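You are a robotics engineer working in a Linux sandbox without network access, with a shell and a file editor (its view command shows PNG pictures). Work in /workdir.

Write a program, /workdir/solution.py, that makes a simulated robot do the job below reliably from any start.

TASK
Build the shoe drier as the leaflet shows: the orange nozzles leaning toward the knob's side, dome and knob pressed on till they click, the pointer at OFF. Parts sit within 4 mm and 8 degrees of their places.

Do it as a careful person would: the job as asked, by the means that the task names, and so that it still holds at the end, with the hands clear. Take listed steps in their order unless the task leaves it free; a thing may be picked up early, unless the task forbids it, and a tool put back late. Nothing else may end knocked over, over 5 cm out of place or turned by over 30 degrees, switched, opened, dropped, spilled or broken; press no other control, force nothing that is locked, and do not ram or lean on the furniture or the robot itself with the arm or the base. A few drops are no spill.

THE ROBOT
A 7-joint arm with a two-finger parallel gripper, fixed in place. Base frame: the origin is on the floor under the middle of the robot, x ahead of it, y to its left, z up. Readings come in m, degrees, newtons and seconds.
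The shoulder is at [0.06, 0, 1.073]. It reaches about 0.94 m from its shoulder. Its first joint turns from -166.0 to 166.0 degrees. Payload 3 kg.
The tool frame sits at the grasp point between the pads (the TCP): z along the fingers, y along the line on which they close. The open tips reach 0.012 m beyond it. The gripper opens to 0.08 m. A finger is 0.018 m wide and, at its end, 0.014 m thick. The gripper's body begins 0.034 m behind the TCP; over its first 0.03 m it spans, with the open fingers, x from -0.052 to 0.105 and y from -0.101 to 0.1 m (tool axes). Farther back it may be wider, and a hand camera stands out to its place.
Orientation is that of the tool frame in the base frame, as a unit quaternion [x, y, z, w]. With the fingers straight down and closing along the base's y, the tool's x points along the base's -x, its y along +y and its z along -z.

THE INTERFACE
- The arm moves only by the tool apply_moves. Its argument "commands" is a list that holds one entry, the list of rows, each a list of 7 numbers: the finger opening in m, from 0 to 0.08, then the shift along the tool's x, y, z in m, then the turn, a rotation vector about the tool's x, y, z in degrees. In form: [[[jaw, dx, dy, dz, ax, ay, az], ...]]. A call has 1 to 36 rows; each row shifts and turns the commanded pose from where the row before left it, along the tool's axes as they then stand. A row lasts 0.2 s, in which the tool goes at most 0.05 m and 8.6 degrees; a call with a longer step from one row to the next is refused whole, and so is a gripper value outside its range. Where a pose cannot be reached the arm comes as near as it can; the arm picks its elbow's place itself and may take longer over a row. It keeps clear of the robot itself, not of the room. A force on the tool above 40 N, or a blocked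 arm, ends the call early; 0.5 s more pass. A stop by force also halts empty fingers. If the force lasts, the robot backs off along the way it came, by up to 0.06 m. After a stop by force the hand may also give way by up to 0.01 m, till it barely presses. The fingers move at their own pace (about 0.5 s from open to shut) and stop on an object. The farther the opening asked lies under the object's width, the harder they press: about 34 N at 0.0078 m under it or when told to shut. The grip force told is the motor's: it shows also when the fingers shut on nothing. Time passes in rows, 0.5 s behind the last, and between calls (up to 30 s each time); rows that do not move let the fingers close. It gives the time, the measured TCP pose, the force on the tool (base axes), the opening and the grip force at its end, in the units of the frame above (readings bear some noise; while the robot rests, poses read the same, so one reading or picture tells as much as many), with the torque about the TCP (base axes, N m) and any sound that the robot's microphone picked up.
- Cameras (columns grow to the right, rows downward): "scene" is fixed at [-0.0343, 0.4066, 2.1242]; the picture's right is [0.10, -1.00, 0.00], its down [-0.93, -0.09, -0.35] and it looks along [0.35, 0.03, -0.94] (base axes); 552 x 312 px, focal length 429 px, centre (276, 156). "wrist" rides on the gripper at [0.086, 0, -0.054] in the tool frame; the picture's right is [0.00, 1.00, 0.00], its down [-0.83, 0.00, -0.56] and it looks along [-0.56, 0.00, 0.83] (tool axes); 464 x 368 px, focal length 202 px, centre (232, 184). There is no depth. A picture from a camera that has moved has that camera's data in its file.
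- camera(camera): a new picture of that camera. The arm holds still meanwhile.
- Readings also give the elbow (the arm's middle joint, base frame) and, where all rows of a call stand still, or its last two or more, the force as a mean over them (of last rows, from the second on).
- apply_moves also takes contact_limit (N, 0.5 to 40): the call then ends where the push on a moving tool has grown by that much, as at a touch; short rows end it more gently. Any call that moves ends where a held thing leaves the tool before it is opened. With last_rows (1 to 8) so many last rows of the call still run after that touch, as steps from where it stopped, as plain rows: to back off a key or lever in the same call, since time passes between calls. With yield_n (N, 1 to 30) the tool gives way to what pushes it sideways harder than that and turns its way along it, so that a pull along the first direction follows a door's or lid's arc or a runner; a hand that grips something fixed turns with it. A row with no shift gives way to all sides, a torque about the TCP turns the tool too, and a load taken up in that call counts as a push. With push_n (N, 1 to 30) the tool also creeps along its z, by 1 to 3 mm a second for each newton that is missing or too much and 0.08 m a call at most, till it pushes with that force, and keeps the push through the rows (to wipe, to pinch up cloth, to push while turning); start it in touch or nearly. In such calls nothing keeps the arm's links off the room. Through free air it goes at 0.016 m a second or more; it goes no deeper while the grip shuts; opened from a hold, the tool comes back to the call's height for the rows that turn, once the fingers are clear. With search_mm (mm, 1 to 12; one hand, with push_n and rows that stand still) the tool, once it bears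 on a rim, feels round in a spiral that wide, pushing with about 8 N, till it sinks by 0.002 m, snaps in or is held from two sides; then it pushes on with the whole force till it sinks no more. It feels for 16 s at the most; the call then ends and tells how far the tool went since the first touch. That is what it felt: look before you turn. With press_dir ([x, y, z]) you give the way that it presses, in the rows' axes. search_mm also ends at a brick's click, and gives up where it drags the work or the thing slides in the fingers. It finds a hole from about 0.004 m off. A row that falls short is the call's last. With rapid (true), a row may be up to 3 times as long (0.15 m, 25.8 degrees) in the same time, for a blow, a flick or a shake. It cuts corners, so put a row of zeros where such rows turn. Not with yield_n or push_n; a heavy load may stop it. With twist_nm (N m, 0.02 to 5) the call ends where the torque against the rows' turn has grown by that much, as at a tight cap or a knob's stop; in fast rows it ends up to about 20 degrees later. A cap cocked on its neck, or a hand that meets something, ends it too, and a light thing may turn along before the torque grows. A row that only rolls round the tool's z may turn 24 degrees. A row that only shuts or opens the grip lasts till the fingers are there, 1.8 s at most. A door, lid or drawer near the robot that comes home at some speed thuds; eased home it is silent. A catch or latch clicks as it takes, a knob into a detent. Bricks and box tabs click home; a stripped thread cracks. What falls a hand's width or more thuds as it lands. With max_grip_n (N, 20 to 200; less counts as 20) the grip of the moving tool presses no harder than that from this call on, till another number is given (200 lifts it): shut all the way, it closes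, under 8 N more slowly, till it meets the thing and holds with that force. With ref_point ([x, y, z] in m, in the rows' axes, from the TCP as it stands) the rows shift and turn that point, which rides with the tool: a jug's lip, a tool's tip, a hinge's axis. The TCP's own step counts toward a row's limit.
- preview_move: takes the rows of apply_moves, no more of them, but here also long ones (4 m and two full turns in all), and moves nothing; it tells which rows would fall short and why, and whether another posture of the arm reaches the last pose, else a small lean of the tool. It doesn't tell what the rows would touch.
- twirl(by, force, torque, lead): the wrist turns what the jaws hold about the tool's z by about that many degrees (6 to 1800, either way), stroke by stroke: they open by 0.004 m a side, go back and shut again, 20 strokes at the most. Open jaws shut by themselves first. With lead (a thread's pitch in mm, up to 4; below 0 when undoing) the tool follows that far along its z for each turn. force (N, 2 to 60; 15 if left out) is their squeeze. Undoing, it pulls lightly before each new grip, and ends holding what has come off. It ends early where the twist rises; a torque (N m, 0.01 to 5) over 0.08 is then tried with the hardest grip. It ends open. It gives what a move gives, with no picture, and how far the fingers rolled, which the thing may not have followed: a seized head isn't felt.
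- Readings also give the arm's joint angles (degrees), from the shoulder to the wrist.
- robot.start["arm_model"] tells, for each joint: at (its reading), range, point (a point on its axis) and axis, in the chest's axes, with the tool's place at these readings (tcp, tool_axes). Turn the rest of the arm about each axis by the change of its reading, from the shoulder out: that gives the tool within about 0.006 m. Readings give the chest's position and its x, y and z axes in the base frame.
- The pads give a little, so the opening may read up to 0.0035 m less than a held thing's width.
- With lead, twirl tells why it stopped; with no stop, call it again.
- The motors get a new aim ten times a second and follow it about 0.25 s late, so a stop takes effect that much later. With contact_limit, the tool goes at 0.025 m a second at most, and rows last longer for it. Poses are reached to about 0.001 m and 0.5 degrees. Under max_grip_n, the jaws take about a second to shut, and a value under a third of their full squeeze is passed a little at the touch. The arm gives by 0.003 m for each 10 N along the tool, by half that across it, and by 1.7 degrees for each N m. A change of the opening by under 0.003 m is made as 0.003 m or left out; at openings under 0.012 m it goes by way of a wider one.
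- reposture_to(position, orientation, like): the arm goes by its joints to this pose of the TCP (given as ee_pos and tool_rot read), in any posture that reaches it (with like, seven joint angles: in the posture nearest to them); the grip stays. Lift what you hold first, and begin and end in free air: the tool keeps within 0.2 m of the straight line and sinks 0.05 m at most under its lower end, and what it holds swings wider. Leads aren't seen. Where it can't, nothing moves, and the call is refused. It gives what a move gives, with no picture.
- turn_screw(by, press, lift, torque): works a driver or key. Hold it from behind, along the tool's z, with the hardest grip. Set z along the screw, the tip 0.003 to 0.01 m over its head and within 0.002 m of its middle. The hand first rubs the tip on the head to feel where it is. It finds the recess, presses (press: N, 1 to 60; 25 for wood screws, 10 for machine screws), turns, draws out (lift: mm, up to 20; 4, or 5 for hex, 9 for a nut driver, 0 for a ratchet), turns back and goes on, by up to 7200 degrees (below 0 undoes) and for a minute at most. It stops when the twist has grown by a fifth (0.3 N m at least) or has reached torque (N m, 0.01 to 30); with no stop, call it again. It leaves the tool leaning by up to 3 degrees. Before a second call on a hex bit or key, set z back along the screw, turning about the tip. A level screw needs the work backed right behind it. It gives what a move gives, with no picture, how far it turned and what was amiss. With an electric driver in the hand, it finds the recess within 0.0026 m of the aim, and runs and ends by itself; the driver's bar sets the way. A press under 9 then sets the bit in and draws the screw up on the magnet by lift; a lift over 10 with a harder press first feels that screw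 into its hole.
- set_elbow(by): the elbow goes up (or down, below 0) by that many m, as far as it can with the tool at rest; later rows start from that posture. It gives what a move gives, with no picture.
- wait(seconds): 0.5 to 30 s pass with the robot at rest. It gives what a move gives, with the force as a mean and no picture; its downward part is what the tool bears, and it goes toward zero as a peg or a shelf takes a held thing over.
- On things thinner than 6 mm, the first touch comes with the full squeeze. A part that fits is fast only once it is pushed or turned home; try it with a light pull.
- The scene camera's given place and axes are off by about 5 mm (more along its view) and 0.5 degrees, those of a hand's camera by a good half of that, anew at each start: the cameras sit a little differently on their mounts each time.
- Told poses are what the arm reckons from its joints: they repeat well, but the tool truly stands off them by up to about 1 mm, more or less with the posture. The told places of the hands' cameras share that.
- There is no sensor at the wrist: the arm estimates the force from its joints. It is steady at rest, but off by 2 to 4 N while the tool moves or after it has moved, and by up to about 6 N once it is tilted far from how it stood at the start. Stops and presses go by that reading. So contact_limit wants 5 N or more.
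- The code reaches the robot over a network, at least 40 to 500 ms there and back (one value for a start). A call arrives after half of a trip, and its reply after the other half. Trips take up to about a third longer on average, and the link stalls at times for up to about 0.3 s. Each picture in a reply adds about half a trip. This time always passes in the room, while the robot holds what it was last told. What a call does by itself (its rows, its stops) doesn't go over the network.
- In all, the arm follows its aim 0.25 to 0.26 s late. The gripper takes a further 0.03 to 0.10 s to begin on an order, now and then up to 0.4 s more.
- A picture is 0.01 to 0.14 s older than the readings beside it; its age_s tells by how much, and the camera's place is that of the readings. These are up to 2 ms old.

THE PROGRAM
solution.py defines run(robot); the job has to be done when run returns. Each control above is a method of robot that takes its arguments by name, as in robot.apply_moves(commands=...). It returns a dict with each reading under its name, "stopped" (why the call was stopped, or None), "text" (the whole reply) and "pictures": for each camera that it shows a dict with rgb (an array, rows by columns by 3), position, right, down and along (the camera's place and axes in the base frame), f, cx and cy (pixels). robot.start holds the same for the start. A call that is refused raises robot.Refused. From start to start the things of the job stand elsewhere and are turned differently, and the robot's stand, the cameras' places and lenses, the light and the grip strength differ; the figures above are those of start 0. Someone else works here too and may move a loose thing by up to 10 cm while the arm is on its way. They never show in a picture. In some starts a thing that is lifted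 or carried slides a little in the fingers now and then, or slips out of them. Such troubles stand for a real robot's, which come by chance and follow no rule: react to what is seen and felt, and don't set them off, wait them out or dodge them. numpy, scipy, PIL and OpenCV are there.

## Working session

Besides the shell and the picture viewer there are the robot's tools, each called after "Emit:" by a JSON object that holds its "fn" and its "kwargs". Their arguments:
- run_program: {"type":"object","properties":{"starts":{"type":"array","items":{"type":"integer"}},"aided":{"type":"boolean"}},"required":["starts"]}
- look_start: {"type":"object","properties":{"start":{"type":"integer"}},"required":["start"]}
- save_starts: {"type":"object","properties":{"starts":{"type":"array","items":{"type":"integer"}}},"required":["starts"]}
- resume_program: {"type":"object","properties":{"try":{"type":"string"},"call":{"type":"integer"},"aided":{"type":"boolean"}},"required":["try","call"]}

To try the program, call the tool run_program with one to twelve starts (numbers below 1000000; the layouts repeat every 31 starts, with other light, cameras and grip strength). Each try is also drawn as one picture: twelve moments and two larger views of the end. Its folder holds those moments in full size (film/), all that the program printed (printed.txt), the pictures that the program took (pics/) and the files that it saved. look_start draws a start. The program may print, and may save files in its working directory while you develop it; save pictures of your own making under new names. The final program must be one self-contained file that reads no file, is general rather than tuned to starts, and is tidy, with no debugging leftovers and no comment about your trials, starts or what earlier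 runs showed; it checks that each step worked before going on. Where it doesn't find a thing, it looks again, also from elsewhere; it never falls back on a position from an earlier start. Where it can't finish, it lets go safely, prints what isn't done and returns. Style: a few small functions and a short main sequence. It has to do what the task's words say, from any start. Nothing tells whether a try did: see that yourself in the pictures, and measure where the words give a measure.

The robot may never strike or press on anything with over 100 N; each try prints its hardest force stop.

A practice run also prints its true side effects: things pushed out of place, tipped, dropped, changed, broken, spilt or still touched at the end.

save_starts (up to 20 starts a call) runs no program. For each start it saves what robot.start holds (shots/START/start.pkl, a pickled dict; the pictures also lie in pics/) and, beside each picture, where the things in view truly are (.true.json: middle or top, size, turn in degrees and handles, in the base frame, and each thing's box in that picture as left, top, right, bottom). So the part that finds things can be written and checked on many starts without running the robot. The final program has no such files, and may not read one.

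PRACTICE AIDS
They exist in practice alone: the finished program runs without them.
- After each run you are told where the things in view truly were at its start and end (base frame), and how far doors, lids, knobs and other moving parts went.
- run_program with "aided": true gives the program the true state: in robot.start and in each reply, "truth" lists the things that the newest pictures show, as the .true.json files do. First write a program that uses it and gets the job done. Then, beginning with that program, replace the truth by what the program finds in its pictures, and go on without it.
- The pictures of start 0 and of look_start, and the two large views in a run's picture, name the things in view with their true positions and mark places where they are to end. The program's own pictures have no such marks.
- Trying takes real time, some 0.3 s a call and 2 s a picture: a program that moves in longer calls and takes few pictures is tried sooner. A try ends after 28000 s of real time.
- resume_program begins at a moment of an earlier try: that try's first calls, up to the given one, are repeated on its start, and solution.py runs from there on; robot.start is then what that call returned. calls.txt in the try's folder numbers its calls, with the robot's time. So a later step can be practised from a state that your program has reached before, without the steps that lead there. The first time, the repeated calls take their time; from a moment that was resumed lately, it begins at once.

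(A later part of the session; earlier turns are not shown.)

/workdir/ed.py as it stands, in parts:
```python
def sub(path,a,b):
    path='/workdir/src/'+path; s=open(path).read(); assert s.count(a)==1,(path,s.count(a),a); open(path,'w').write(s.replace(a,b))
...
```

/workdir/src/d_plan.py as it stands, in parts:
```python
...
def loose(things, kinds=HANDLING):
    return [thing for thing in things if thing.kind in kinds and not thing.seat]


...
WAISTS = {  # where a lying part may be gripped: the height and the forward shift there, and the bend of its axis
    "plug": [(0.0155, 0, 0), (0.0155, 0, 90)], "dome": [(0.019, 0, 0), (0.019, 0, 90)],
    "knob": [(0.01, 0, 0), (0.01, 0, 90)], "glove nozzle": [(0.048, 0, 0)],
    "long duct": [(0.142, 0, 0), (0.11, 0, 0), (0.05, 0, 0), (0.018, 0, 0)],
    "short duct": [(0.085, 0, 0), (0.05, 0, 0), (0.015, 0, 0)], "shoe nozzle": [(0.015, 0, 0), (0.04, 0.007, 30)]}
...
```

```bash
cd /workdir && cat src/d_plan.py src/e_hand.py
```

```text
# ---------------------------------------------------------------- the arm's reach and room
# Links: (offset from the joint before, joint axis). Balls: (x, y, z, radius with a margin).

LINKS = [(SHOULDER, UP), ((0, 0, 0), (0, 1, 0)), ((0, 0, 0.316), UP), ((0.0825, 0, 0), (0, 1, 0)),
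         ((-0.0825, 0, 0.384), UP), ((0, 0, 0), (0, 1, 0)), ((-0.088, 0, 0.207), UP)]
JOINT_RANGE = np.array([(-155, -90, -1, 34, -150, 15, -200), (155, 95, 1, 165, 150, 170, 110)])
FOREARM = np.array([(0, 0, 0, 0.063), (0, 0.07, 0, 0.068), (0, 0.06, -0.09, 0.066), (0, 0.02, -0.18, 0.072),
                    (0, 0, -0.27, 0.072), (0.04, 0, -0.36, 0.08)])
PALM = np.array([(0, y, z, r - taper * y * y) for y in np.linspace(-0.084, 0.084, 13)
                 for z, r, taper in ((-0.057, 0.029, 0.6), (-0.08, 0.035, 1.2))]
                + [(-0.04, y, z, 0.018) for y in (-0.008, 0.008) for z in (-0.05, -0.068)]
                + [(0.095, 0, -0.06, 0.028), (0.06, 0, -0.075, 0.016), (0, -0.06, -0.125, 0.04)]
                + [(0, 0, z, 0.052) for z in (-0.125, -0.16, -0.2, -0.24)])
CORNER = 0.005  # the radius of the balls that fill out the corners of the fingers and of the palm
HOVER = 0.045


def hand_balls(opening):
    y = opening / 2
    half = [(x, y + 0.007, z, 0.009) for x in (-0.003, 0.003) for z in (0.001, -0.007)] + [(0, y + 0.017, -0.025, 0.015)]
    half += [(x, y + across, 0.0075, CORNER) for x in (-0.006, 0.006) for across in (0.003, 0.011)]
    half += [(x, across, -0.039, CORNER) for x in (-0.016, 0.016) for across in (0.06, 0.072, 0.084, 0.096)]
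    return np.vstack([PALM, half, np.multiply(half, (1, -1, 1, 1))])


def part_balls(part, grip):
    """Balls around a part that has this pose in the tool's frame."""
    skin = carry(grip, part.shape.skin)
    skin = skin[np.unique(np.round(skin / 0.015), axis=0, return_index=True)[1]]
    return np.c_[skin, np.full(len(skin), 0.008)]


def joints_for(tools):
    """The elbow-up joint angles for each tool pose; out of range where there are none."""
    tip, fingers = tools[:, :3, 3] - SHOULDER, tools[:, :3, 2]
    upper, lower = np.hypot(0.316, 0.0825), np.hypot(0.384, 0.0825)
    offset = unit(np.cross(fingers, np.cross(UP, tip)))
    for _ in range(14):
        x, y, z = (tip - 0.207 * fingers - 0.088 * offset).T
        span, swing, pitch = np.sqrt(x * x + y * y + z * z), np.arctan2(y, x), np.arctan2(np.hypot(x, y), z)
        rise, fall = (np.arccos(np.clip((a * a + span * span - b * b) / (2 * a * span), -1, 1))
                      for a, b in ((upper, lower), (lower, upper)))
        shoulder, slope = pitch - rise - np.arctan2(0.0825, 0.316), pitch + fall + np.arctan2(0.0825, 0.384)
        forearm = np.c_[np.sin(slope) * np.cos(swing), np.sin(slope) * np.sin(swing), np.cos(slope)]
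        wanted = unit(forearm - fingers * dot(forearm, fingers)[:, None])
        solved, offset = dot(offset, wanted) > 0.9995, unit(offset + 2 * wanted)
    side, hinge = np.c_[-np.sin(swing), np.cos(swing), 0 * swing], np.cross(offset, fingers)
    joints = np.degrees([swing, shoulder, 0 * swing, slope - shoulder,
                         np.arctan2(dot(np.cross(side, hinge), forearm), dot(side, hinge)),
                         np.arctan2(dot(forearm, offset), dot(forearm, fingers)) * solved,
                         np.arctan2(dot(offset, tools[:, :3, 1]), -dot(offset, tools[:, :3, 0]))]).T
    joints[:, 6] = (joints[:, 6] + 225) % 360 - 225
    return joints


def in_range(joints, margin=0):
    return ((joints > JOINT_RANGE[0] - margin) & (joints < JOINT_RANGE[1] + margin)).all(axis=-1)


def link_poses(joints):
    """For each set of joint angles, the poses of the seven links; the last is the tool's."""
    poses = [np.eye(4)]
    for (offset, axis), angles in zip(LINKS, joints.T):
        step = np.tile(frame(offset), (len(joints), 1, 1))
        step[:, :3, :3] = Rotation.from_rotvec(np.outer(np.radians(angles), axis)).as_matrix()
        poses.append(poses[-1] @ step)
    return poses[1:]


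class Room:
    """The table and the things on it, but for one, as obstacles."""

    def __init__(self, things, but=None):
        skins = [carry(thing.pose, thing.shape.skin) for thing in things if thing is not but]
        self.tree = cKDTree(np.vstack(skins + [np.zeros(3)]))

    def gaps(self, joints, balls):
        """For each set of joint angles, the free space around each ball of the hand and the forearm."""
        links = link_poses(joints)
        centres = np.hstack([link[:, None, :3, 3] + group[:, :3] @ link[:, :3, :3].transpose(0, 2, 1)
                             for link, group in ((links[6], balls), (links[4], FOREARM))])
        distance = np.minimum(self.tree.query(centres, distance_upper_bound=0.11)[0], centres[..., 2] - TABLE)
        return distance - np.r_[balls[:, 3], FOREARM[:, 3]]

    def strain(self, tools, opening):
        """How awkward it is to lower the hand to each of these poses; infinite where it cannot be done."""
        shape, tools, balls = tools.shape[:-2], tools.reshape(-1, 4, 4), hand_balls(opening)
        radii = np.r_[balls[:, 3], FOREARM[:, 3]]
        strain = (np.degrees(np.arccos(np.clip(-tools[:, 2, 2], -1, 1))) / 16) ** 2
        for height in (0, HOVER / 2, HOVER + 0.015):
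            joints = joints_for(raised(tools, height))
            live = np.isfinite(strain) & in_range(joints)
            strain[~live] = np.inf
            if live.any():
                gaps = self.gaps(joints[live], balls)
                cramp = np.maximum(0, 1 - gaps / 0.012) ** 2 @ np.where(radii > CORNER, 1, 0.1)
                stretch = np.maximum(0, 4 - joints[live, 3] / 14) ** 2
                strain[live] += np.where(gaps.min(axis=1) > 0, cramp + stretch, np.inf)
        return strain.reshape(shape)


def between(start, goal, count):
    """The poses along the straight way in so many steps, with both its ends."""
    step = inverse(start) @ goal
    return np.array([start @ frame(step[:3, 3] * part, turn_of(step) * part) for part in np.linspace(0, 1, count + 1)])


def aloft(tool, height):
    """The pose lifted to this height, and drawn in as far as the arm's reach asks."""
    inward = -unit((tool[:3, 3] - SHOULDER) * (1, 1, 0))
    tools = np.array([frame(shift * inward) @ raised(tool, max(0, height - tool[2, 3]))
                      for shift in np.arange(0, 0.3, 0.01)])
    return tools[np.argmax(joints_for(tools)[:, 3] > JOINT_RANGE[0, 3] + 10)]


def route(room, start, goal, balls, height):
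    """The poses between which the arm swings from the start to the goal: at this height if that is clear,
    or else higher, or else lower."""
    ways = []
    for level in np.r_[np.arange(height, 1.21, 0.02), np.arange(height - 0.02, TABLE, -0.02)]:
        first, last = aloft(start, level), aloft(goal, level)
        ends = joints_for(np.array([first, last]))
        swing = np.linspace(*ends, 2 + int(abs(ends[1] - ends[0]).max() / 1.5))
        spare = room.gaps(swing, balls).min() - 0.02
        for low, high in ((start, first), (goal, last)):
            gaps = room.gaps(joints_for(between(low, high, 12)), balls).min(axis=1)
            spare = min(spare, gaps.min() - min(gaps[0] - 0.002, 0.003))
        if in_range(ends, 7).all():
            ways.append((spare, first, last))
            if spare > 0:
                break
    spare, first, last = max(ways, key=lambda way: way[0], default=(-1, None, None))
    if spare < -0.008:
        raise Trouble("there is no clear way for the arm")
    return first, last


# ---------------------------------------------------------------- choosing grips

@dataclass
class Handling:
    """How a kind of part is gripped and put in."""
    symmetry: int  # the turn after which it looks the same
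    height: float  # of the grip, over its foot
    sides: list  # (headings of the tool, width between the pads, drawback)
    entry: float  # how far it travels in its seat
    leeway: float = 0.016  # what the fingers open beyond its width
    pushes: tuple = ()  # the forces with which a push fit is pressed home
    clicks: bool = False


ALL_ROUND = range(0, 360, 15)
FIRM = (28, 33)
HANDLING = {
    "plug": Handling(1, 0.0275, [([0], 0.035, 0)], 0.0105, pushes=FIRM),
    "dome": Handling(1, 0.026, [([0], 0.0512, 0)], 0.012, pushes=FIRM, clicks=True),
    "knob": Handling(360, 0.017, [(ALL_ROUND, 0.0288, 0)], 0.010, pushes=FIRM, clicks=True),
    "collar": Handling(180, 0.023, [([90], 0.0402, 0), ([0], 0.0482, 0.5)], 0.0235, leeway=0.009),
    "long duct": Handling(180, 0.143, [([90], 0.026, 0), ([0], 0.034, 1)], 0.0235),
    "short duct": Handling(180, 0.085, [([0], 0.018, 0), ([90], 0.024, 2)], 0.023),
    "shoe nozzle": Handling(360, 0.042, [([90, 270], 0.0344, 0)], 0.0216),
    "glove nozzle": Handling(180, 0.052, [([0], 0.0202, 0), ([90], 0.0498, 4)], 0.018),
}
CROSSWISE = {"collar": 0.05, "long duct": 0.036, "short duct": 0.025}  # widths of grips that ignore the flats


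@dataclass
class Move:
    """A way of taking a part to a goal: the tool's poses in the part's frame, for taking and for leaving it."""
    strain: float = np.inf
    part: Thing = None
    goal: np.ndarray = None
    take: np.ndarray = None
    leave: np.ndarray = None
    width: float = None
    seat: Seat = None

    def __bool__(self):
        return bool(np.isfinite(self.strain))

    @property
    def opening(self):
        return self.width + HANDLING[self.part.kind].leeway


@functools.lru_cache(maxsize=None)
def grips(kind, crosswise):
    """For each width, the tool's poses in the part's frame, with their drawbacks. The poses in a row
    differ only by the part's symmetry."""
    handling, classes, skin = HANDLING[kind], [], cKDTree(SHAPES[kind].skin)
    sides = handling.sides + ([(range(0, 180, 10), CROSSWISE[kind], 4)] if crosswise and kind in CROSSWISE else [])
    for headings, width, drawback in sides:
        rows = list(itertools.product(headings, np.arange(-54, 55, 3 if crosswise else 4.5)))
        poses = np.array([[tool_pose(handling.height * UP, heading + turn, lean)
                           for turn in range(0, 360, max(handling.symmetry, 15))] for heading, lean in rows])
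        clear = [np.all(skin.query(carry(pose, PALM[:, :3]))[0] > PALM[:, 3]) for pose in poses[:, 0]]
        classes.append((poses[clear], width, drawback + np.maximum(np.array(rows)[clear, 1], 0) / 18))
    return classes


def least(moves):
    return min(moves, key=lambda move: move.strain, default=Move())


def best_moves(part, goals, room, crosswise=False):
    """For each goal, the least awkward way of taking the part there."""
    moves = [Move(part=part, goal=goal) for goal in goals]
    for poses, width, drawbacks in grips(part.kind, crosswise):
        opening = width + HANDLING[part.kind].leeway
        takes = drawbacks[:, None] + 0.3 * room.strain(part.pose @ poses, opening)
        rows = np.argsort(takes.min(axis=1))[:60]
        poses, takes = poses[rows], takes[rows]
        leaves = room.strain(np.array(goals)[:, None, None] @ poses, opening)
        for n, strains in enumerate(takes.min(axis=1) + leaves.min(axis=2)):
            row = strains.argmin()
            take, leave = poses[row, takes[row].argmin()], poses[row, leaves[n, row].argmin()]
            moves[n] = least([moves[n], Move(strains[row], part, goals[n], take, leave, width)])
    return moves


def best_move(part, goal, room):
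    return best_moves(part, [goal], room)[0]


def twin(kind, pose, like):
    """Of the poses in which such a part looks the same, the one nearest to another."""
    symmetry = 1 if kind == "knob" and pose[2, 2] < 0.7 else HANDLING[kind].symmetry
    return pose @ upright(0, 0, 0, symmetry * round(yaw_of(inverse(pose) @ like) / symmetry))


# ---------------------------------------------------------------- planning ahead
# A list of things begins with the drier's base.

AWKWARD = 4.5


def loose(things, kinds=HANDLING):
    return [thing for thing in things if thing.kind in kinds and not thing.seat]


def empty_seats(things):
    return [seat for seat in SEATS if all(thing.seat is not seat for thing in things)]


def easiest_move(seat, things):
    parts = [part for part in loose(things, [seat.kind]) if not part.fallen]
    move = least(best_move(part, things[0].pose @ seat.place, Room(things, part)) for part in parts)
    return replace(move, seat=seat)


def awkward_parts(seats, things):
    """The parts that will be hard to take when their turn comes, each with its goal and the room at that time."""
    future = [replace(thing) for thing in things]
    for seat in seats:
        move = easiest_move(seat, future)
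        if move.part:
            part, room = things[future.index(move.part)], Room(future, move.part)
            move.part.pose, move.part.seat = move.goal, seat
            if move.strain > AWKWARD and move.strain > AWKWARD + best_move(move.part, move.goal, room).strain:
                yield part, move.goal, room


def free_spots(things, bare, count=4):
    """The roomiest of the bare places of the table, now and once the drier is built."""
    skin = np.vstack([carry(thing.pose, thing.shape.skin[::4]) for thing in things + assembly(things[0].pose, SEATS)])
    space = np.min([cKDTree(skin[skin[:, 2] > TABLE + height, :2]).query(bare[:, :2])[0] / need
                    for height, need in ((-1, 0.08), (0.06, 0.15), (0.12, 0.2))], axis=0)
    for _ in range(count):
        spot = bare[space.argmax()]
        space[np.linalg.norm(bare - spot, axis=1) < 0.08] = 0
        yield spot


def move_aside(part, things, bare, goal=None, later_room=None):
    """The best move of the part to a free spot, from which it may later have to go on to a goal."""
    places = [upright(*spot, bearing_of(spot) + turn) for spot in free_spots(without(things, part), bare)
              for turn in range(0, HANDLING[part.kind].symmetry, 90)]
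    moves = best_moves(part, places, Room(things, part), crosswise=True)
    for move in moves:
        if later_room and move:
            move.strain += 0.5 * best_move(Thing(part.kind, move.goal), goal, later_room).strain
    return least(moves)


def neighbour_moves(part, things, bare, plan):
    """Moves that set one of the part's neighbours aside, with the strain of what is then planned for the part."""
    others = [other for other in loose(without(things, part)) if not other.fallen]
    for other in sorted(others, key=lambda thing: np.linalg.norm(thing.middle - part.middle))[:3]:
        move = move_aside(other, things, bare[np.linalg.norm(bare - part.middle, axis=1) > 0.18])
        yield replace(move, strain=move.strain + 2 + plan(part, without(things, other), bare).strain)


def clearing_move(seats, things, bare):
    """A move that makes an awkward part easier to take: of the part itself, or of a neighbour in its way."""
    for part, goal, later_room in awkward_parts(seats, things):
        plan = functools.partial(move_aside, goal=goal, later_room=later_room)
        move = plan(part, things, bare)
        if move.strain > 2 * AWKWARD:
            move = least([move, *neighbour_moves(part, things, bare, plan)])
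        if move:
            return move
    return Move()


# ---------------------------------------------------------------- standing up what has fallen

WAISTS = {  # where a lying part may be gripped: the height and the forward shift there, and the bend of its axis
    "plug": [(0.0155, 0, 0), (0.0155, 0, 90)], "dome": [(0.019, 0, 0), (0.019, 0, 90)],
    "knob": [(0.01, 0, 0), (0.01, 0, 90)], "glove nozzle": [(0.048, 0, 0)],
    "long duct": [(0.142, 0, 0), (0.11, 0, 0), (0.05, 0, 0), (0.018, 0, 0)],
    "short duct": [(0.085, 0, 0), (0.05, 0, 0), (0.015, 0, 0)], "shoe nozzle": [(0.015, 0, 0), (0.04, 0.007, 30)]}
REVERSIBLE = ["plug", "long duct", "short duct"]


def heading_of(pose):
    """The way in which a lying part's top points."""
    return np.degrees(np.arctan2(pose[1, 2], pose[0, 2]))


def lying_grips(part):
    """The tool's poses in a lying part's frame, the widths between the pads, and the drawbacks."""
    skin, found = carry(part.pose, part.shape.skin), []
    for height, shift, bend in WAISTS[part.kind]:
        waist = part.pose @ frame((0, -shift, height), (bend, 0, 0))
        section = skin[abs((skin - waist[:3, 3]) @ waist[:3, 2]) < 0.006]
        for turn, lean, roll in itertools.product((0, 180), range(-65, 36, 5), (0, -10, 10)):
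            centre = np.r_[waist[:2, 3], max(waist[2, 3], TABLE + 0.0175 + 0.0003 * abs(roll))]
            tool = tool_pose(centre, heading_of(waist) + turn, lean) @ frame(turn=(roll, 0, 0))
            if np.all(np.linalg.norm(carry(tool, PALM[:, None, :3]) - skin, axis=2) > PALM[:, 3:]):
                found.append((inverse(part.pose) @ tool, np.ptp(section @ tool[:3, 1]), abs(roll) / 3))
    return map(np.array, zip(*found))


def rise_needed(part):
    """The turn after which a lying part can be let go, to rock onto its foot. One that lies on its back
    is turned over first, and one that stands on its head is tipped onto its side."""
    if part.tilt > 120:
        return 68 if part.tilt > 165 else -108
    centre = part.shape.skin.mean(axis=0)
    foot = part.shape.vertices[part.shape.vertices[:, 2] < 0.002] - centre
    tipping = np.degrees(np.arctan2(np.max(-foot[:, :2] @ unit(part.pose[2, :2])), centre[2]))
    return part.tilt - np.clip(tipping - 14, 0, 30)


def spread_over(spots, part, rise):
    """The lying part's poses on these spots, all ways round, after its top has risen by this angle."""
    pose = frame(turn=(0, -rise, 0)) @ upright(0, 0, 0, -heading_of(part.pose)) @ part.pose
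    return np.array([Thing(part.kind, upright(0, 0, 0, bearing_of(spot) + yaw) @ pose).resting(spot)
                     for spot in spots for yaw in range(0, 360, 30)])


def righting_move(part, things, bare):
    """A move that stands a fallen part up, or else lays it where that is easier."""
    room, spots = Room(things, part), list(free_spots(without(things, part), bare, 3))
    poses, widths, drawbacks = lying_grips(part)
    opening = widths.max() + HANDLING[part.kind].leeway
    stands, beds = spread_over(spots, part, rise_needed(part)), spread_over(spots, part, 0)
    here, standing_up, in_bed = (drawbacks + room.strain(goals[:, None] @ poses, opening)
                                 for goals in (part.pose[None], stands, beds))
    afterwards = np.min(in_bed + standing_up.min(axis=0), axis=1, keepdims=True)
    strains = here + np.vstack([standing_up, in_bed + afterwards + 10])
    goal, grip = np.unravel_index(strains.argmin(), strains.shape)
    return Move(strains.min(), part, [*stands, *beds][goal], poses[grip], poses[grip], widths[grip])


def righting_moves(things, bare):
    """A move for each fallen part, or for a neighbour in its way. Of poses that look alike, the handiest counts."""
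    for part in loose(things):
        if part.fallen:
            poses = [part.pose] + [part.flipped()] * (part.kind in REVERSIBLE)
            if part.tilt > 165:
                poses = [upright(*part.pose[:3, 3], yaw) @ frame(turn=(0, 179.5, 0)) for yaw in range(0, 360, 45)]
            move = least(righting_move(Thing(part.kind, pose), without(things, part), bare) for pose in poses)
            part.pose, move.part = move.part.pose, part
            yield move or least(neighbour_moves(part, things, bare, righting_move))


# ---------------------------------------------------------------- the hand

class Hand:
    """The arm with its gripper and its camera. A part that it holds moves along in the model."""

    def __init__(self, robot):
        self.robot, self.camera = robot, Camera()
        self.opening, self.part, self.grip, self.clicked = 0.08, None, None, False
        self.read(robot.start)

    def read(self, reply):
        self.pose = frame(reply["ee_pos"])
        self.pose[:3, :3] = Rotation.from_quat(reply["tool_rot"]).as_matrix()
        self.joints, self.width, self.stopped = reply["joint angles"], reply["grip_width"], reply["stopped"]
        self.view = None
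        self.clicked |= any(sound in str(reply.get("heard")) for sound in ("snap", "click"))
        if self.part:
            self.part.pose = self.pose @ self.grip
            if self.width < 0.008 or "left the tool" in str(self.stopped):
                kind, self.part = self.part.kind, None
                raise Trouble(f"the {kind} slipped out of the fingers")

    def send(self, steps, **options):
        rows = [[float(value) for value in (self.opening, *step[:3, 3], *turn_of(step))] for step in steps]
        for first in range(0, len(rows), 36):
            self.read(self.robot.apply_moves(commands=[rows[first:first + 36]], **options))
            if self.stopped:
                break

    def line(self, goal, stride):
        """The steps of the straight way to the goal."""
        whole = inverse(self.pose) @ goal
        count = 1 + int(max(np.linalg.norm(whole[:3, 3]) / stride, np.linalg.norm(turn_of(whole)) / 7))
        way = between(self.pose, goal, count)
        return inverse(way[:-1]) @ way[1:]

    def expect_free_way(self):
        if self.stopped:
            raise Trouble("the arm was stopped on its way")

    def move(self, goal):
        """Goes straight to the goal through free air, downward only slowly, and comes to rest."""
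        stride = 0.03 if goal[2, 3] > self.pose[2, 3] + 0.05 else 0.011
        self.send([*self.line(goal, stride), frame()])
        self.expect_free_way()

    def rise(self):
        self.move(raised(self.pose, HOVER))

    def turn_joints(self, joints):
        """Turns all joints evenly to these angles; where the arm declines, the tool is led along that way."""
        way = link_poses(np.linspace(self.joints, joints, 2 + int(abs(joints - self.joints).sum() / 5)))[6]
        try:
            self.read(self.robot.reposture_to(position=way[-1, :3, 3].tolist(), like=joints.tolist(),
                                              orientation=Rotation.from_matrix(way[-1, :3, :3]).as_quat().tolist()))
        except self.robot.Refused:
            self.send([*self.line(way[0], 0.02), *(inverse(way[:-1]) @ way[1:])])
        self.expect_free_way()

    def swing(self, goal):
        end = joints_for(goal[None])[0]
        for joints in np.linspace(self.joints, end, 2 + int(abs(end - self.joints)[:6].max() / 40))[1:]:
            self.turn_joints(joints)

    def travel(self, goal, things):
        """Goes up, over the things and down to the goal. The empty hand keeps above the tallest loose part."""
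        balls, height = hand_balls(max(self.width, self.opening)), max(self.pose[2, 3], goal[2, 3])
        if self.part:
            balls = np.vstack([balls, part_balls(self.part, self.grip)])
        else:
            height = max(height, TABLE + 0.2)
        first, last = route(Room(things, self.part), self.pose, goal, balls, height)
        if not close(first, self.pose, 0.002, 1):
            self.move(first)
        self.swing(last)
        self.move(goal)

    def feel(self, goal, force=7, stride=0.003):
        """Goes toward the goal until something resists with this force; tells whether it did."""
        self.send(self.line(goal, stride), contact_limit=force)
        return bool(self.stopped)

    def bear_down(self, steps, **options):
        self.send(steps, push_n=9, press_dir=(-self.pose[2, :3]).tolist(), **options)

    def wriggle(self):
        """Bears down while twisting and rocking the part a little about its foot, which frees it if it is wedged."""
        turns = [sign * np.array(turn) for turn in ((0, 0, 1), (0.7, 0, 0), (0, 0.7, 0), (0, 0, 1))
                 for sign in (1, 1, -1, -1, -1, -1, 1, 1)]
        self.bear_down([self.grip @ frame(turn=turn) @ inverse(self.grip) for turn in turns])

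    def search(self):
        """Feels around for the opening of a seat on whose rim the part rests."""
        self.bear_down([frame()] * 2, search_mm=4)

    def hold(self, part, pose):
        self.part, self.grip, part.pose = part, inverse(self.pose) @ pose, pose

    def clasp(self, part, width):
        """Shuts the fingers on a part of this width."""
        self.opening = 0
        self.send([frame()] * 2)
        if not 0.65 * width < self.width < width + 0.005:
            raise Trouble(f"the {part.kind} is not rightly between the fingers")
        self.hold(part, part.pose)

    def release(self, opening):
        self.part, self.opening = None, opening
        self.send([frame()] * 3)

    def look(self):
        """The wrist camera's view from where the hand stands."""
        if not self.view:
            picture = self.robot.camera(camera="wrist")["pictures"]["wrist"]
            self.view = View(picture, self.camera, self.pose, self.width)
        return self.view
```

```bash
cd /workdir && cat src/f_task.py; cat src/dev_suffix.py
```

```text
# ---------------------------------------------------------------- the job

SEARCH_ORDER = ["shoe nozzle", "glove nozzle", "plug", "long duct", "collar", "short duct", "dome", "knob"]
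ANY_YAW = (0, -30, 30, -60, 60, 90)
LOW_PARTS = ["plug", "dome", "knob", "collar"]


def survey_poses(place, shift, low):
    """Poses that show the table around this place from the front, from behind and from above."""
    bearing, reach = bearing_of(place), min(reach_of(place), 0.72)
    front = [bearing + shift + turn for turn in (-32, 3, 38)]
    behind = [bearing + shift + turn for turn in (35, 12, -10, -30)]
    return ([tool_pose(around_robot(way, 0.53, 1.16), way, -10) for way in front]
            + [tool_pose(around_robot(way, 0.76, 1.14), way + 180, -15) for way in behind]
            + [tool_pose(around_robot(bearing, reach, low), bearing + turn) for turn in (90, -90)])


class Job:
    """What is known of the table, and the steps of the work."""

    def __init__(self, robot):
        self.robot, self.hand = robot, Hand(robot)
        self.home, self.things, self.bare, self.way_back = self.hand.pose, [], None, None
        self.surveys, self.clearings, self.looked_ahead, self.close_ups = 0, 0, False, []

    @property
    def base(self):
        return self.things[0]

    # ------------------------------------------------------------ looking

    def look_around(self, place):
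        """Pictures of the table around this place, from other poses each time."""
        tall = any(thing.seat and thing.kind == "long duct" for thing in self.things)
        views, self.close_ups = self.close_ups, []
        for pose in survey_poses(place, (0, 8, -8, 20, -20)[self.surveys % 5], 1.08 if tall else 1.03):
            self.hand.travel(pose, self.things)
            views.append(self.hand.look())
        self.surveys += 1
        self.hand.camera.table_colour = table_colour(views, table_grid(place, 0.3, 0.01))
        return views

    def survey(self):
        """Finds the base with the parts that sit on it, the leaflet and the loose parts."""
        if self.things:
            place = self.base.middle
        else:
            self.go_home()
            place = rough_base_place(View(self.robot.camera(camera="scene")["pictures"]["scene"], Camera()))
        views, seats = self.look_around(place), [thing.seat for thing in self.things if thing.seat]
        base, *parts = drier = assembly(find_base(views, place, seats), seats)
        for view in views:
            view.refresh()
        things = [base] + [part for part in parts if not refuted(part, best_views(views, part.middle, 5), drier)]
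        things += find_leaflet(views, things)
        votes = Votes(views, base.middle, 0.7, things)
        for kind in SEARCH_ORDER:
            count = sum(seat.kind == kind for seat in empty_seats(things))
            things += find_parts(votes, kind, count, things)
        self.things, self.bare, self.looked_ahead = things, votes.bare_places(things), False

    def inspect(self, part, turns=(0,)):
        """Looks closely at a loose part, which may be off by one of these turns, and corrects its pose.
        Where a neighbour hides it, the pose from the survey stands."""
        view, others = self.hand.look(), without(self.things, part)
        if len(outline(part, view, others)[0]) < 50:
            return
        score, seen = settle(part.kind, [part.spun(turn) for turn in turns], [view], others)
        if score < (0.3 if part.kind == "plug" else 0.4):
            self.close_ups = [view]
            raise Trouble(f"the {part.kind} is not where it was")
        part.pose = twin(part.kind, seen.resting(np.r_[seen.middle[:2], part.bottom]), part.pose)

    def measure_grip(self):
        """Corrects the pose of the part in the hand, where it may have slid or turned."""
        hand, part = self.hand, self.hand.part
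        trial = functools.partial(best_fit, part.kind, views=[hand.look()], others=without(self.things, part),
                                  slack=IN_HAND, axes=frame(hand.pose[:3, 3]))
        score, pose = trial([part.pose])
        if score < 0.45 or not close(pose, part.pose, 0.0025, 4):
            across_flats = abs(hand.grip[1, :2]).max() > 0.97
            starts = [] if across_flats else [part.pose @ upright(0, 0, 0, turn) for turn in ANY_YAW]
            starts += [raised(hand.pose @ frame(turn=(0, swing, 0)) @ hand.grip, -drop)
                       for swing in (-16, -8, 0, 8, 16) for drop in (0, 0.004, 0.008, 0.012, 0.016)]
            other_score, other_pose = trial(starts)
            pose = trial([other_pose if other_score > score + 0.03 else pose])[1]
        hand.hold(part, pose)

    def measure_base(self, least_score=0.25):
        """The base's pose as the hand sees it. The model takes over its place on the table."""
        score, pose = best_fit("base", [self.base.pose], [self.hand.look()], self.things[1:], UNDER_HAND)
        if score < least_score:
            raise Trouble("the base is not where it was")
        self.base.pose = upright(*pose[:2, 3], TABLE, yaw_of(pose))
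        for thing in self.things:
            if thing.seat:
                thing.pose = self.base.pose @ thing.seat.place
        return pose

    def measure_seat(self, seat):
        """The seat's pose in the base's frame; that of a nozzle leans with the duct under it."""
        base = self.measure_base(0.5)
        if "nozzle" not in seat.kind:
            return seat.place
        duct = min((thing for thing in self.things if thing.seat and "duct" in thing.kind),
                   key=lambda thing: np.linalg.norm(thing.seat.place[:2, 3] - seat.place[:2, 3]))
        score, pose = best_fit(duct.kind, [base @ duct.seat.place], [self.hand.look()], without(self.things, duct),
                               IN_SOCKET)
        if score < 0.42:
            raise Trouble(f"the {duct.kind} does not stand in its socket")
        return inverse(base) @ pose @ inverse(duct.seat.place) @ seat.place

    def sits(self, part):
        """Looks where a part that was let go on its seat has come to rest, and tells whether it is home."""
        held = part.pose
        goal = twin(part.kind, self.measure_base() @ part.seat.place, held)
        starts = [raised(goal, height) for height in np.arange(0, max(held[2, 3] - goal[2, 3], 0) + 0.002, 0.004)]
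        score, seen = best_fit(part.kind, starts, [self.hand.look()], without(self.things, part), ON_SEAT)
        if score > 0.4 and close(twin(part.kind, seen, goal), goal, 0.0035, 6):
            return True
        part.pose = seen if score > 0.4 else held
        return False

    # ------------------------------------------------------------ handling

    def tool_for(self, goal, move, height=0.0):
        """Where the tool has to be for the part in the hand to stand so high over the goal."""
        like = move.goal @ move.leave @ self.hand.grip
        return raised(twin(move.part.kind, goal, like), height) @ inverse(self.hand.grip)

    def approach(self, move):
        """Brings the open hand over the part; tells whether that stands as the move expects."""
        part, before = move.part, move.part.pose
        self.hand.opening = move.opening
        self.hand.travel(raised(part.pose @ move.take, HOVER), self.things)
        self.inspect(part, ANY_YAW if HANDLING[part.kind].symmetry == 180 or part.fallen else (0,))
        return close(part.pose, before, 0.006, 10)

    def take(self, move):
        """Lowers the fingers around the part, grips it and lifts it."""
        hand, part = self.hand, move.part
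        hand.move(raised(part.pose @ move.take, 0.035))
        if hand.feel(part.pose @ move.take, 8, 0.005):
            raise Trouble(f"the fingers met something on their way to the {part.kind}")
        self.inspect(part)
        if not close(hand.pose, part.pose @ move.take, 0.005, 12):
            raise Trouble(f"the {part.kind} has moved")
        hand.move(part.pose @ move.take)
        hand.clasp(part, move.width)
        self.way_back = replace(move, goal=part.pose, leave=move.take)
        hand.rise()

    def set_down(self, move):
        """Leaves the part in the hand on the table, at the move's goal."""
        hand, part = self.hand, move.part
        hand.travel(self.tool_for(move.goal, move, HOVER), self.things)
        self.measure_grip()
        goal = move.goal @ upright(0, 0, 0, yaw_of(inverse(move.goal) @ part.pose))
        hand.move(self.tool_for(goal, move, 0.02))
        hand.feel(self.tool_for(goal, move, -0.008))
        hand.release(move.opening)
        if not part.fallen:
            part.pose = upright(*part.pose[:3, 3], yaw_of(part.pose))
        part.pose = raised(part.pose, Thing(part.kind, move.goal).bottom - part.bottom)
        hand.rise()
        self.inspect(part, ANY_YAW)

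    def line_up(self, move, place):
        """Brings the part in the hand just over this place of the base, by sight; gives the place's pose."""
        for _ in range(4):
            goal = self.measure_base() @ place
            self.measure_grip()
            tool = self.tool_for(goal, move, HANDLING[move.part.kind].entry + 0.006)
            settled = close(tool, self.hand.pose, 0.002, 2)
            self.hand.feel(tool, stride=0.005)
            if settled:
                break
        return goal

    def insert(self, move, goal, remedies, all_the_way):
        """Lowers the part into its seat and presses a push fit home, with these remedies if it sticks.
        Tells whether it is past the rim."""
        hand, handling = self.hand, HANDLING[move.part.kind]
        rim = handling.entry - 0.0025

        def gap():
            seen = move.part.pose[2, 3] - goal[2, 3]
            return 0 if hand.clicked else max(seen, 0.003) if handling.clicks else seen

        for way_in in [lambda: hand.feel(self.tool_for(goal, move, -0.005))] + remedies:
            way_in()
            for force in handling.pushes:
                hand.feel(raised(hand.pose, -max(gap(), 0) - 0.004 - force * 0.0004), force, 0.0015)
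                if not 0.0025 < gap() < rim:
                    break
            if gap() < (0.0025 if all_the_way or handling.pushes else rim):
                break
        return gap() < rim

    def mount(self, move):
        """Puts the part in the hand on its seat. Once past the rim it is let go, so that it can settle;
        if it is not home then, it is gripped again and worked in. It is never lifted far from the seat,
        since a wedged nozzle would take its duct along."""
        hand, part, seat = self.hand, move.part, move.seat
        hand.travel(self.tool_for(self.base.pose @ seat.place, move, 0.055), self.things)
        place, entered, hand.clicked = self.measure_seat(seat), False, False
        for tries in range(6):
            if not entered:
                goal = self.line_up(move, place)
            entered = self.insert(move, goal, [hand.wriggle] + [hand.search] * (tries > 0), all_the_way=entered)
            if not entered:
                hand.feel(raised(hand.pose, 0.008))
                continue
            self.way_back, part.seat = None, seat
            hand.release(move.opening)
            if self.sits(part) and (hand.clicked or not HANDLING[part.kind].clicks):
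                return hand.rise()
            hand.feel(twin(part.kind, part.pose, hand.pose @ hand.grip) @ inverse(hand.grip))
            hand.clasp(part, move.width)
            part.seat = None
        raise Trouble(f"the {part.kind} does not go home")

    # ------------------------------------------------------------ the course of the work

    def next_move(self):
        """Stands up what has fallen, and sets aside what would be hard to take, before the next seat is filled.
        It looks through all later steps once, before the first tall part goes up."""
        things, seats = self.things, empty_seats(self.things)
        move = least(righting_moves(things, self.bare))
        if not move and self.clearings < 10:
            far = not self.looked_ahead and seats[0].kind not in LOW_PARTS
            move = clearing_move(seats if far else seats[:1], things, self.bare)
            self.looked_ahead |= far and not move
            self.clearings += bool(move)
        move = move or easiest_move(seats[0], things)
        if not move:
            raise Trouble(f"no {seats[0].kind} was found that can be taken")
        return move

    def build(self):
        """Makes move after move until all seats are filled."""
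        for _ in range(40):
            if empty_seats(self.things):
                move = self.next_move()
                if self.approach(move):
                    self.take(move)
                    self.mount(move) if move.seat else self.set_down(move)

    def back_off(self):
        """Puts back what the hand holds, or else leaves it where it is borne, and lifts the open hand."""
        hand, way_back, self.way_back = self.hand, self.way_back, None
        if hand.part and way_back and not hand.feel(raised(hand.pose, 0.03)):
            return self.set_down(way_back)
        if hand.part:
            hand.feel(raised(hand.pose, TABLE - 0.01 - hand.part.bottom), stride=0.005)
        hand.release(min(0.08, max(hand.opening, hand.width + 0.01)))
        if hand.pose[2, 3] < self.home[2, 3]:
            hand.rise()

    def go_home(self):
        if not close(self.hand.pose, self.home, 0.01, 5):
            self.hand.travel(self.home, self.things)


def attempt(robot, *steps):
    """Takes the steps until one fails; tells whether none did."""
    try:
        for step in steps:
            step()
    except (Trouble, robot.Refused) as trouble:
        print("Trouble:", trouble)
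        return False
    return True


def run(robot):
    job = Job(robot)
    for rounds in range(12):
        steps = [job.back_off] * (rounds > 0) + [job.survey, job.build, job.survey]
        if attempt(robot, *steps) and not empty_seats(job.things):
            break
    any(attempt(robot, job.back_off, job.go_home) for _ in range(3))
    missing = [seat.kind for seat in empty_seats(job.things)]
    print("Not mounted: " + ", ".join(missing) if missing else "The shoe drier is built.")


# ================= development instrumentation
import pickle, time, traceback
LOG = open('log.txt', 'w')
SHOTS = []
def say(*a):
    LOG.write(' '.join(str(x) for x in a) + '\n'); LOG.flush()
def mm(v): return np.round(np.asarray(v) * 1000, 1).tolist()
def pp(p): return f'{mm(p[:3,3])} y{yaw_of(p):.1f} t{np.degrees(np.arccos(np.clip(p[2,2],-1,1))):.1f}'
def dd(a, b):
    return f'd{mm(b[:3,3]-a[:3,3])} r{np.round(turn_of(b@inverse(a)),1).tolist()}'
JOB = []; TRUE = []
class Spy:
    def __init__(s, r): s.r = r; s.start = r.start; s.Refused = r.Refused; s.n = 0; s.last = r.start
    def __getattr__(s, name):
        def call(**k):
            s.n += 1
            try: rep = getattr(s.r, name)(**k)
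            except s.r.Refused as e:
                say('   REFUSED', name, e, np.round(k.get('like', []), 0), s.last['joint angles']); raise
            if name == 'camera' and k['camera'] == 'scene': say(f'   #{s.n} scene')
            elif name == 'camera':
                j = JOB[0]; c = dict(rep['pictures'][k['camera']])
                c.update(tool=j.hand.pose, w=j.hand.width, offset=j.hand.camera.offset, colour=j.hand.camera.table_colour, truth=rep.get('truth'), name=TAG[-1], call=s.n,
                         things=[(t.kind, t.pose, SEATS.index(t.seat) if t.seat else None, t is j.hand.part) for t in j.things])
                c['rgb'] = cv2.imencode('.png', np.asarray(c['rgb']))[1]
                say(f'   #{s.n} shot {len(SHOTS)}'); SHOTS.append(c)
                for t in c['truth'] or []:
                    if t['name'] in ('shoe drier leaflet',): continue
                    old = [x for x in TRUE if x[0] == t['name']]; h = j.hand.pose[:3, 3]
                    d = min([np.linalg.norm(np.subtract(x[1], t['centre'])) for x in old] + [9])
                    near = np.linalg.norm(np.subtract(t['centre'], h)[:2]) < .03
                    if d > .003 and not near and not TAG[-1].startswith('survey') or (d > .003 and TAG[-1].startswith('survey') and len(SHOTS) > 9) or (t['tilt'] > 3 and d > .001): say('  TRUTH', t['name'], t['centre'], t['yaw'], 'tilt', t['tilt'], 'd%.3f' % d, 'held' if near else '')
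                    if d > .001: TRUE.append((t['name'], t['centre']))
            else:
                s.last = rep
                opt = {a: b for a, b in k.items() if a in ('contact_limit', 'push_n')}
                st = rep['stopped'] or ''
                if 'changed by as much' in st: st = 'CL'
                say(f'   #{s.n} {name[:3]} t{rep["t"]} {mm(rep["ee_pos"])} F{rep["force"]} w{rep["grip_width"]}', opt or '', rep.get('heard') or '', st[:200],
                    rep['joint angles'] if name[:3] == 'rep' else '', [x[:200] for x in rep['text'].split('\n') if x.startswith('the tool')] if 'search_mm' in k else '', [x for x in rep['text'].split('\n') if 'short' in x or 'could not' in x] or '')
            return rep
        return call
TAG = ['']
def wrap(cls, name, show=None):
    f = getattr(cls, name)
    def g(self, *a, **k):
        what = next((x.kind if hasattr(x, 'kind') else x.part.kind for x in a if hasattr(x, 'kind') or getattr(x, 'part', None) is not None), '')
        TAG.append(f'{name} {what}'); say(' ' * (len(TAG) - 2) + '>', name, what)
        try:
            r = f(self, *a, **k)
            if show: say('  =', name, show(self, r, *a))
            return r
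        except Trouble as e:
            say('  !!', name, e); raise
        finally: TAG.pop()
    setattr(cls, name, g)
wrap(Job, 'survey', lambda s, r: '; '.join(f'{t.kind} {pp(t.pose)}' for t in s.things if not t.seat) + f' | cam {mm(s.hand.camera.offset[:3,3])} {np.round(turn_of(s.hand.camera.offset),2)} bare {len(s.bare)}')
wrap(Job, 'approach', lambda s, r, m: f'{r} strain {m.strain:.1f} lean {np.degrees(np.arcsin((m.part.pose@m.take)[2,0])):.0f} w {m.width:.4f}' + (' FALLEN' if m.part.fallen else ''))
wrap(Job, 'insert', lambda s, r, m, g, *a: f'{r} clicked {s.hand.clicked} {dd(g, twin(m.part.kind, m.part.pose, g))}')
wrap(Job, 'sits', lambda s, r, p: f'{r} {dd(s.base.pose@p.seat.place, twin(p.kind, p.pose, s.base.pose@p.seat.place))}')
for n in ('mount', 'inspect', 'line_up', 'set_down', 'back_off', 'take', 'next_move'): wrap(Job, n)
for n in ('wriggle', 'search'): wrap(Hand, n)
QUIET = [0]
_mg = Job.measure_grip
def _measure_grip(self):
    view = self.hand.look(); p = self.hand.part.pose; QUIET[0] = 9; t0 = time.process_time()
    try: _mg(self)
    finally: QUIET[0] = 0
    say('     grip', dd(p, twin(self.hand.part.kind, self.hand.part.pose, p)), 'a%.2f' % _agree(self.hand.part, [view], self.things), 'MULTI' if time.process_time() - t0 > .6 else '')
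Job.measure_grip = _measure_grip
_best, _agree = best_fit, agreement
def best_fit(kind, poses, *a, **k):
    r = _best(kind, poses, *a, **k)
    if QUIET[0] < 3: say('     fit', kind, dd(poses[0], r[1]), 'a%.2f' % r[0])
    return r
_settle = settle
def settle(kind, poses, views, others):
    r = _settle(kind, poses, views, others)
    if not TAG[-1].startswith('survey'): say('     settle', kind, 'a%.2f' % r[0], dd(poses[0], twin(kind, r[1].pose, poses[0])))
    return r
_init = Job.__init__
def _new(self, robot): _init(self, robot); JOB.append(self)
Job.__init__ = _new
_run = run
def run(robot):
    t0 = time.time(); spy = Spy(robot)
    try: _run(spy)
    except Exception: say(traceback.format_exc()); print(traceback.format_exc()[-600:])
    finally:
        pickle.dump(SHOTS, open('shots.pkl', 'wb')); say('end', spy.last['t'], 'real', round(time.time() - t0), 'cpu', round(time.process_time()), spy.last.get('stops so far'))
```

```bash
cd /workdir && cat ed.py lg.py && cp -r src src_v4 && python - <<'E'
from ed import *
sub('d_plan.py','    for part in loose(things):\n        if part.fallen:','    for part in loose(things, WAISTS):\n        if part.fallen:')
sub('f_task.py','except (Trouble, robot.Refused) as trouble:','except (Trouble, robot.Refused, ValueError) as trouble:')
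E
python mk.py; ls; ls tries 2>/dev/null | tail -20
```

```text
def sub(path,a,b):
    path='/workdir/src/'+path; s=open(path).read(); assert s.count(a)==1,(path,s.count(a),a); open(path,'w').write(s.replace(a,b))
def cut(path,a,b,new):
    "replaces from a up to (not including) b; b=None: to the end"
    path='/workdir/src/'+path; s=open(path).read(); assert s.count(a)==1,(path,s.count(a),a); i=s.index(a); j=len(s) if b is None else s.index(b,i+1)
    open(path,'w').write(s[:i]+new+s[j:])
"""lg.py RUNPREFIX : short digest of the logs"""
import sys,glob,re
for f in sorted(glob.glob(f'/workdir/runs/{sys.argv[1]}*/log.txt')):
    out=[]; cur=''; lows=[]; aside=[]
    L=open(f).read().split('\n')
    for i,l in enumerate(L):
        s=l.strip()
        if s.startswith('> approach'): cur=s[11:]
        if s.startswith('> set_down'): aside.append(s[11:])
        if s.startswith('!!') and not L[i-1].strip().startswith('!!'): out.append(f'[{i}] '+s)
        if s.startswith('TRUTH') and 'd9.000' not in s and not ('held' in s and int(re.search(r'tilt (\d+)',s)[1])<8): out.append(f'[{i}] '+s[:120])
        if s.startswith(('REFUSED','Traceback','end','DROP')): out.append(f'[{i}] '+s[:170])
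        if 'MULTI' in s: out.append(f'[{i}] {cur} '+s)
        if s.startswith(('= insert False','= sits False','= approach False')) or 'FALLEN' in s: out.append(f'[{i}] {cur} '+s[:75])
        if s.startswith(('> wriggle','> search')): out.append(f'[{i}] {cur} '+s)
        if s.startswith('= insert True') and cur in('dome','knob') and 'clicked False' in s: out.append(f'[{i}] {cur} NOCLICK '+s[:70])
        if s.startswith('#') and re.search('passed its limit|blocked|short|could not|thud|pop|crack',s): out.append(f'[{i}] {cur} '+s[:230])
        a=re.search(r' a(0\.\d\d)',s)
        if a and float(a[1])<.42: lows.append(f'{i}:{s.split(" d[")[0].split(" a0")[0]} {a[1]}')
    print('==',f.split('/')[-2],'aside:',','.join(aside)); print('\n'.join('  '+o for o in out[:int(sys.argv[2]) if len(sys.argv)>2 else 25]))
    if lows: print('  low:',', '.join(lows[:10]))
1646 lines
built.py
col.pkl
col0.py
col1.py
col2.py
crops.py
dev.py
ed.py
fit0.py
fit1.pkl
kin0.py
lg.py
lib0.py
lib1.py
lib2.py
mk.py
mont.py
ov.py
pics
pr.py
runs
s1.py
shapes0.py
shots
show.py
solution.py
src
src_v1
src_v2
src_v3
src_v4
start0
t_a.py
t_bias.py
t_blk.py
t_bloom.py
t_cls.py
t_col.py
t_drop0.py
t_e.py
t_fall.py
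t_find.py
t_find2.py
t_free.py
t_gam.py
t_grip.py
t_grip0.py
t_grip2.py
t_insp.py
t_k.py
t_l.py
t_o.py
t_plan.py
t_plan2.py
t_res.py
t_rough.py
t_sc.py
t_seat.py
t_seat2.py
t_shape.py
t_v.py
t_x.py
util.py
v
x1.py
x_drop.py
x_slip.py
```

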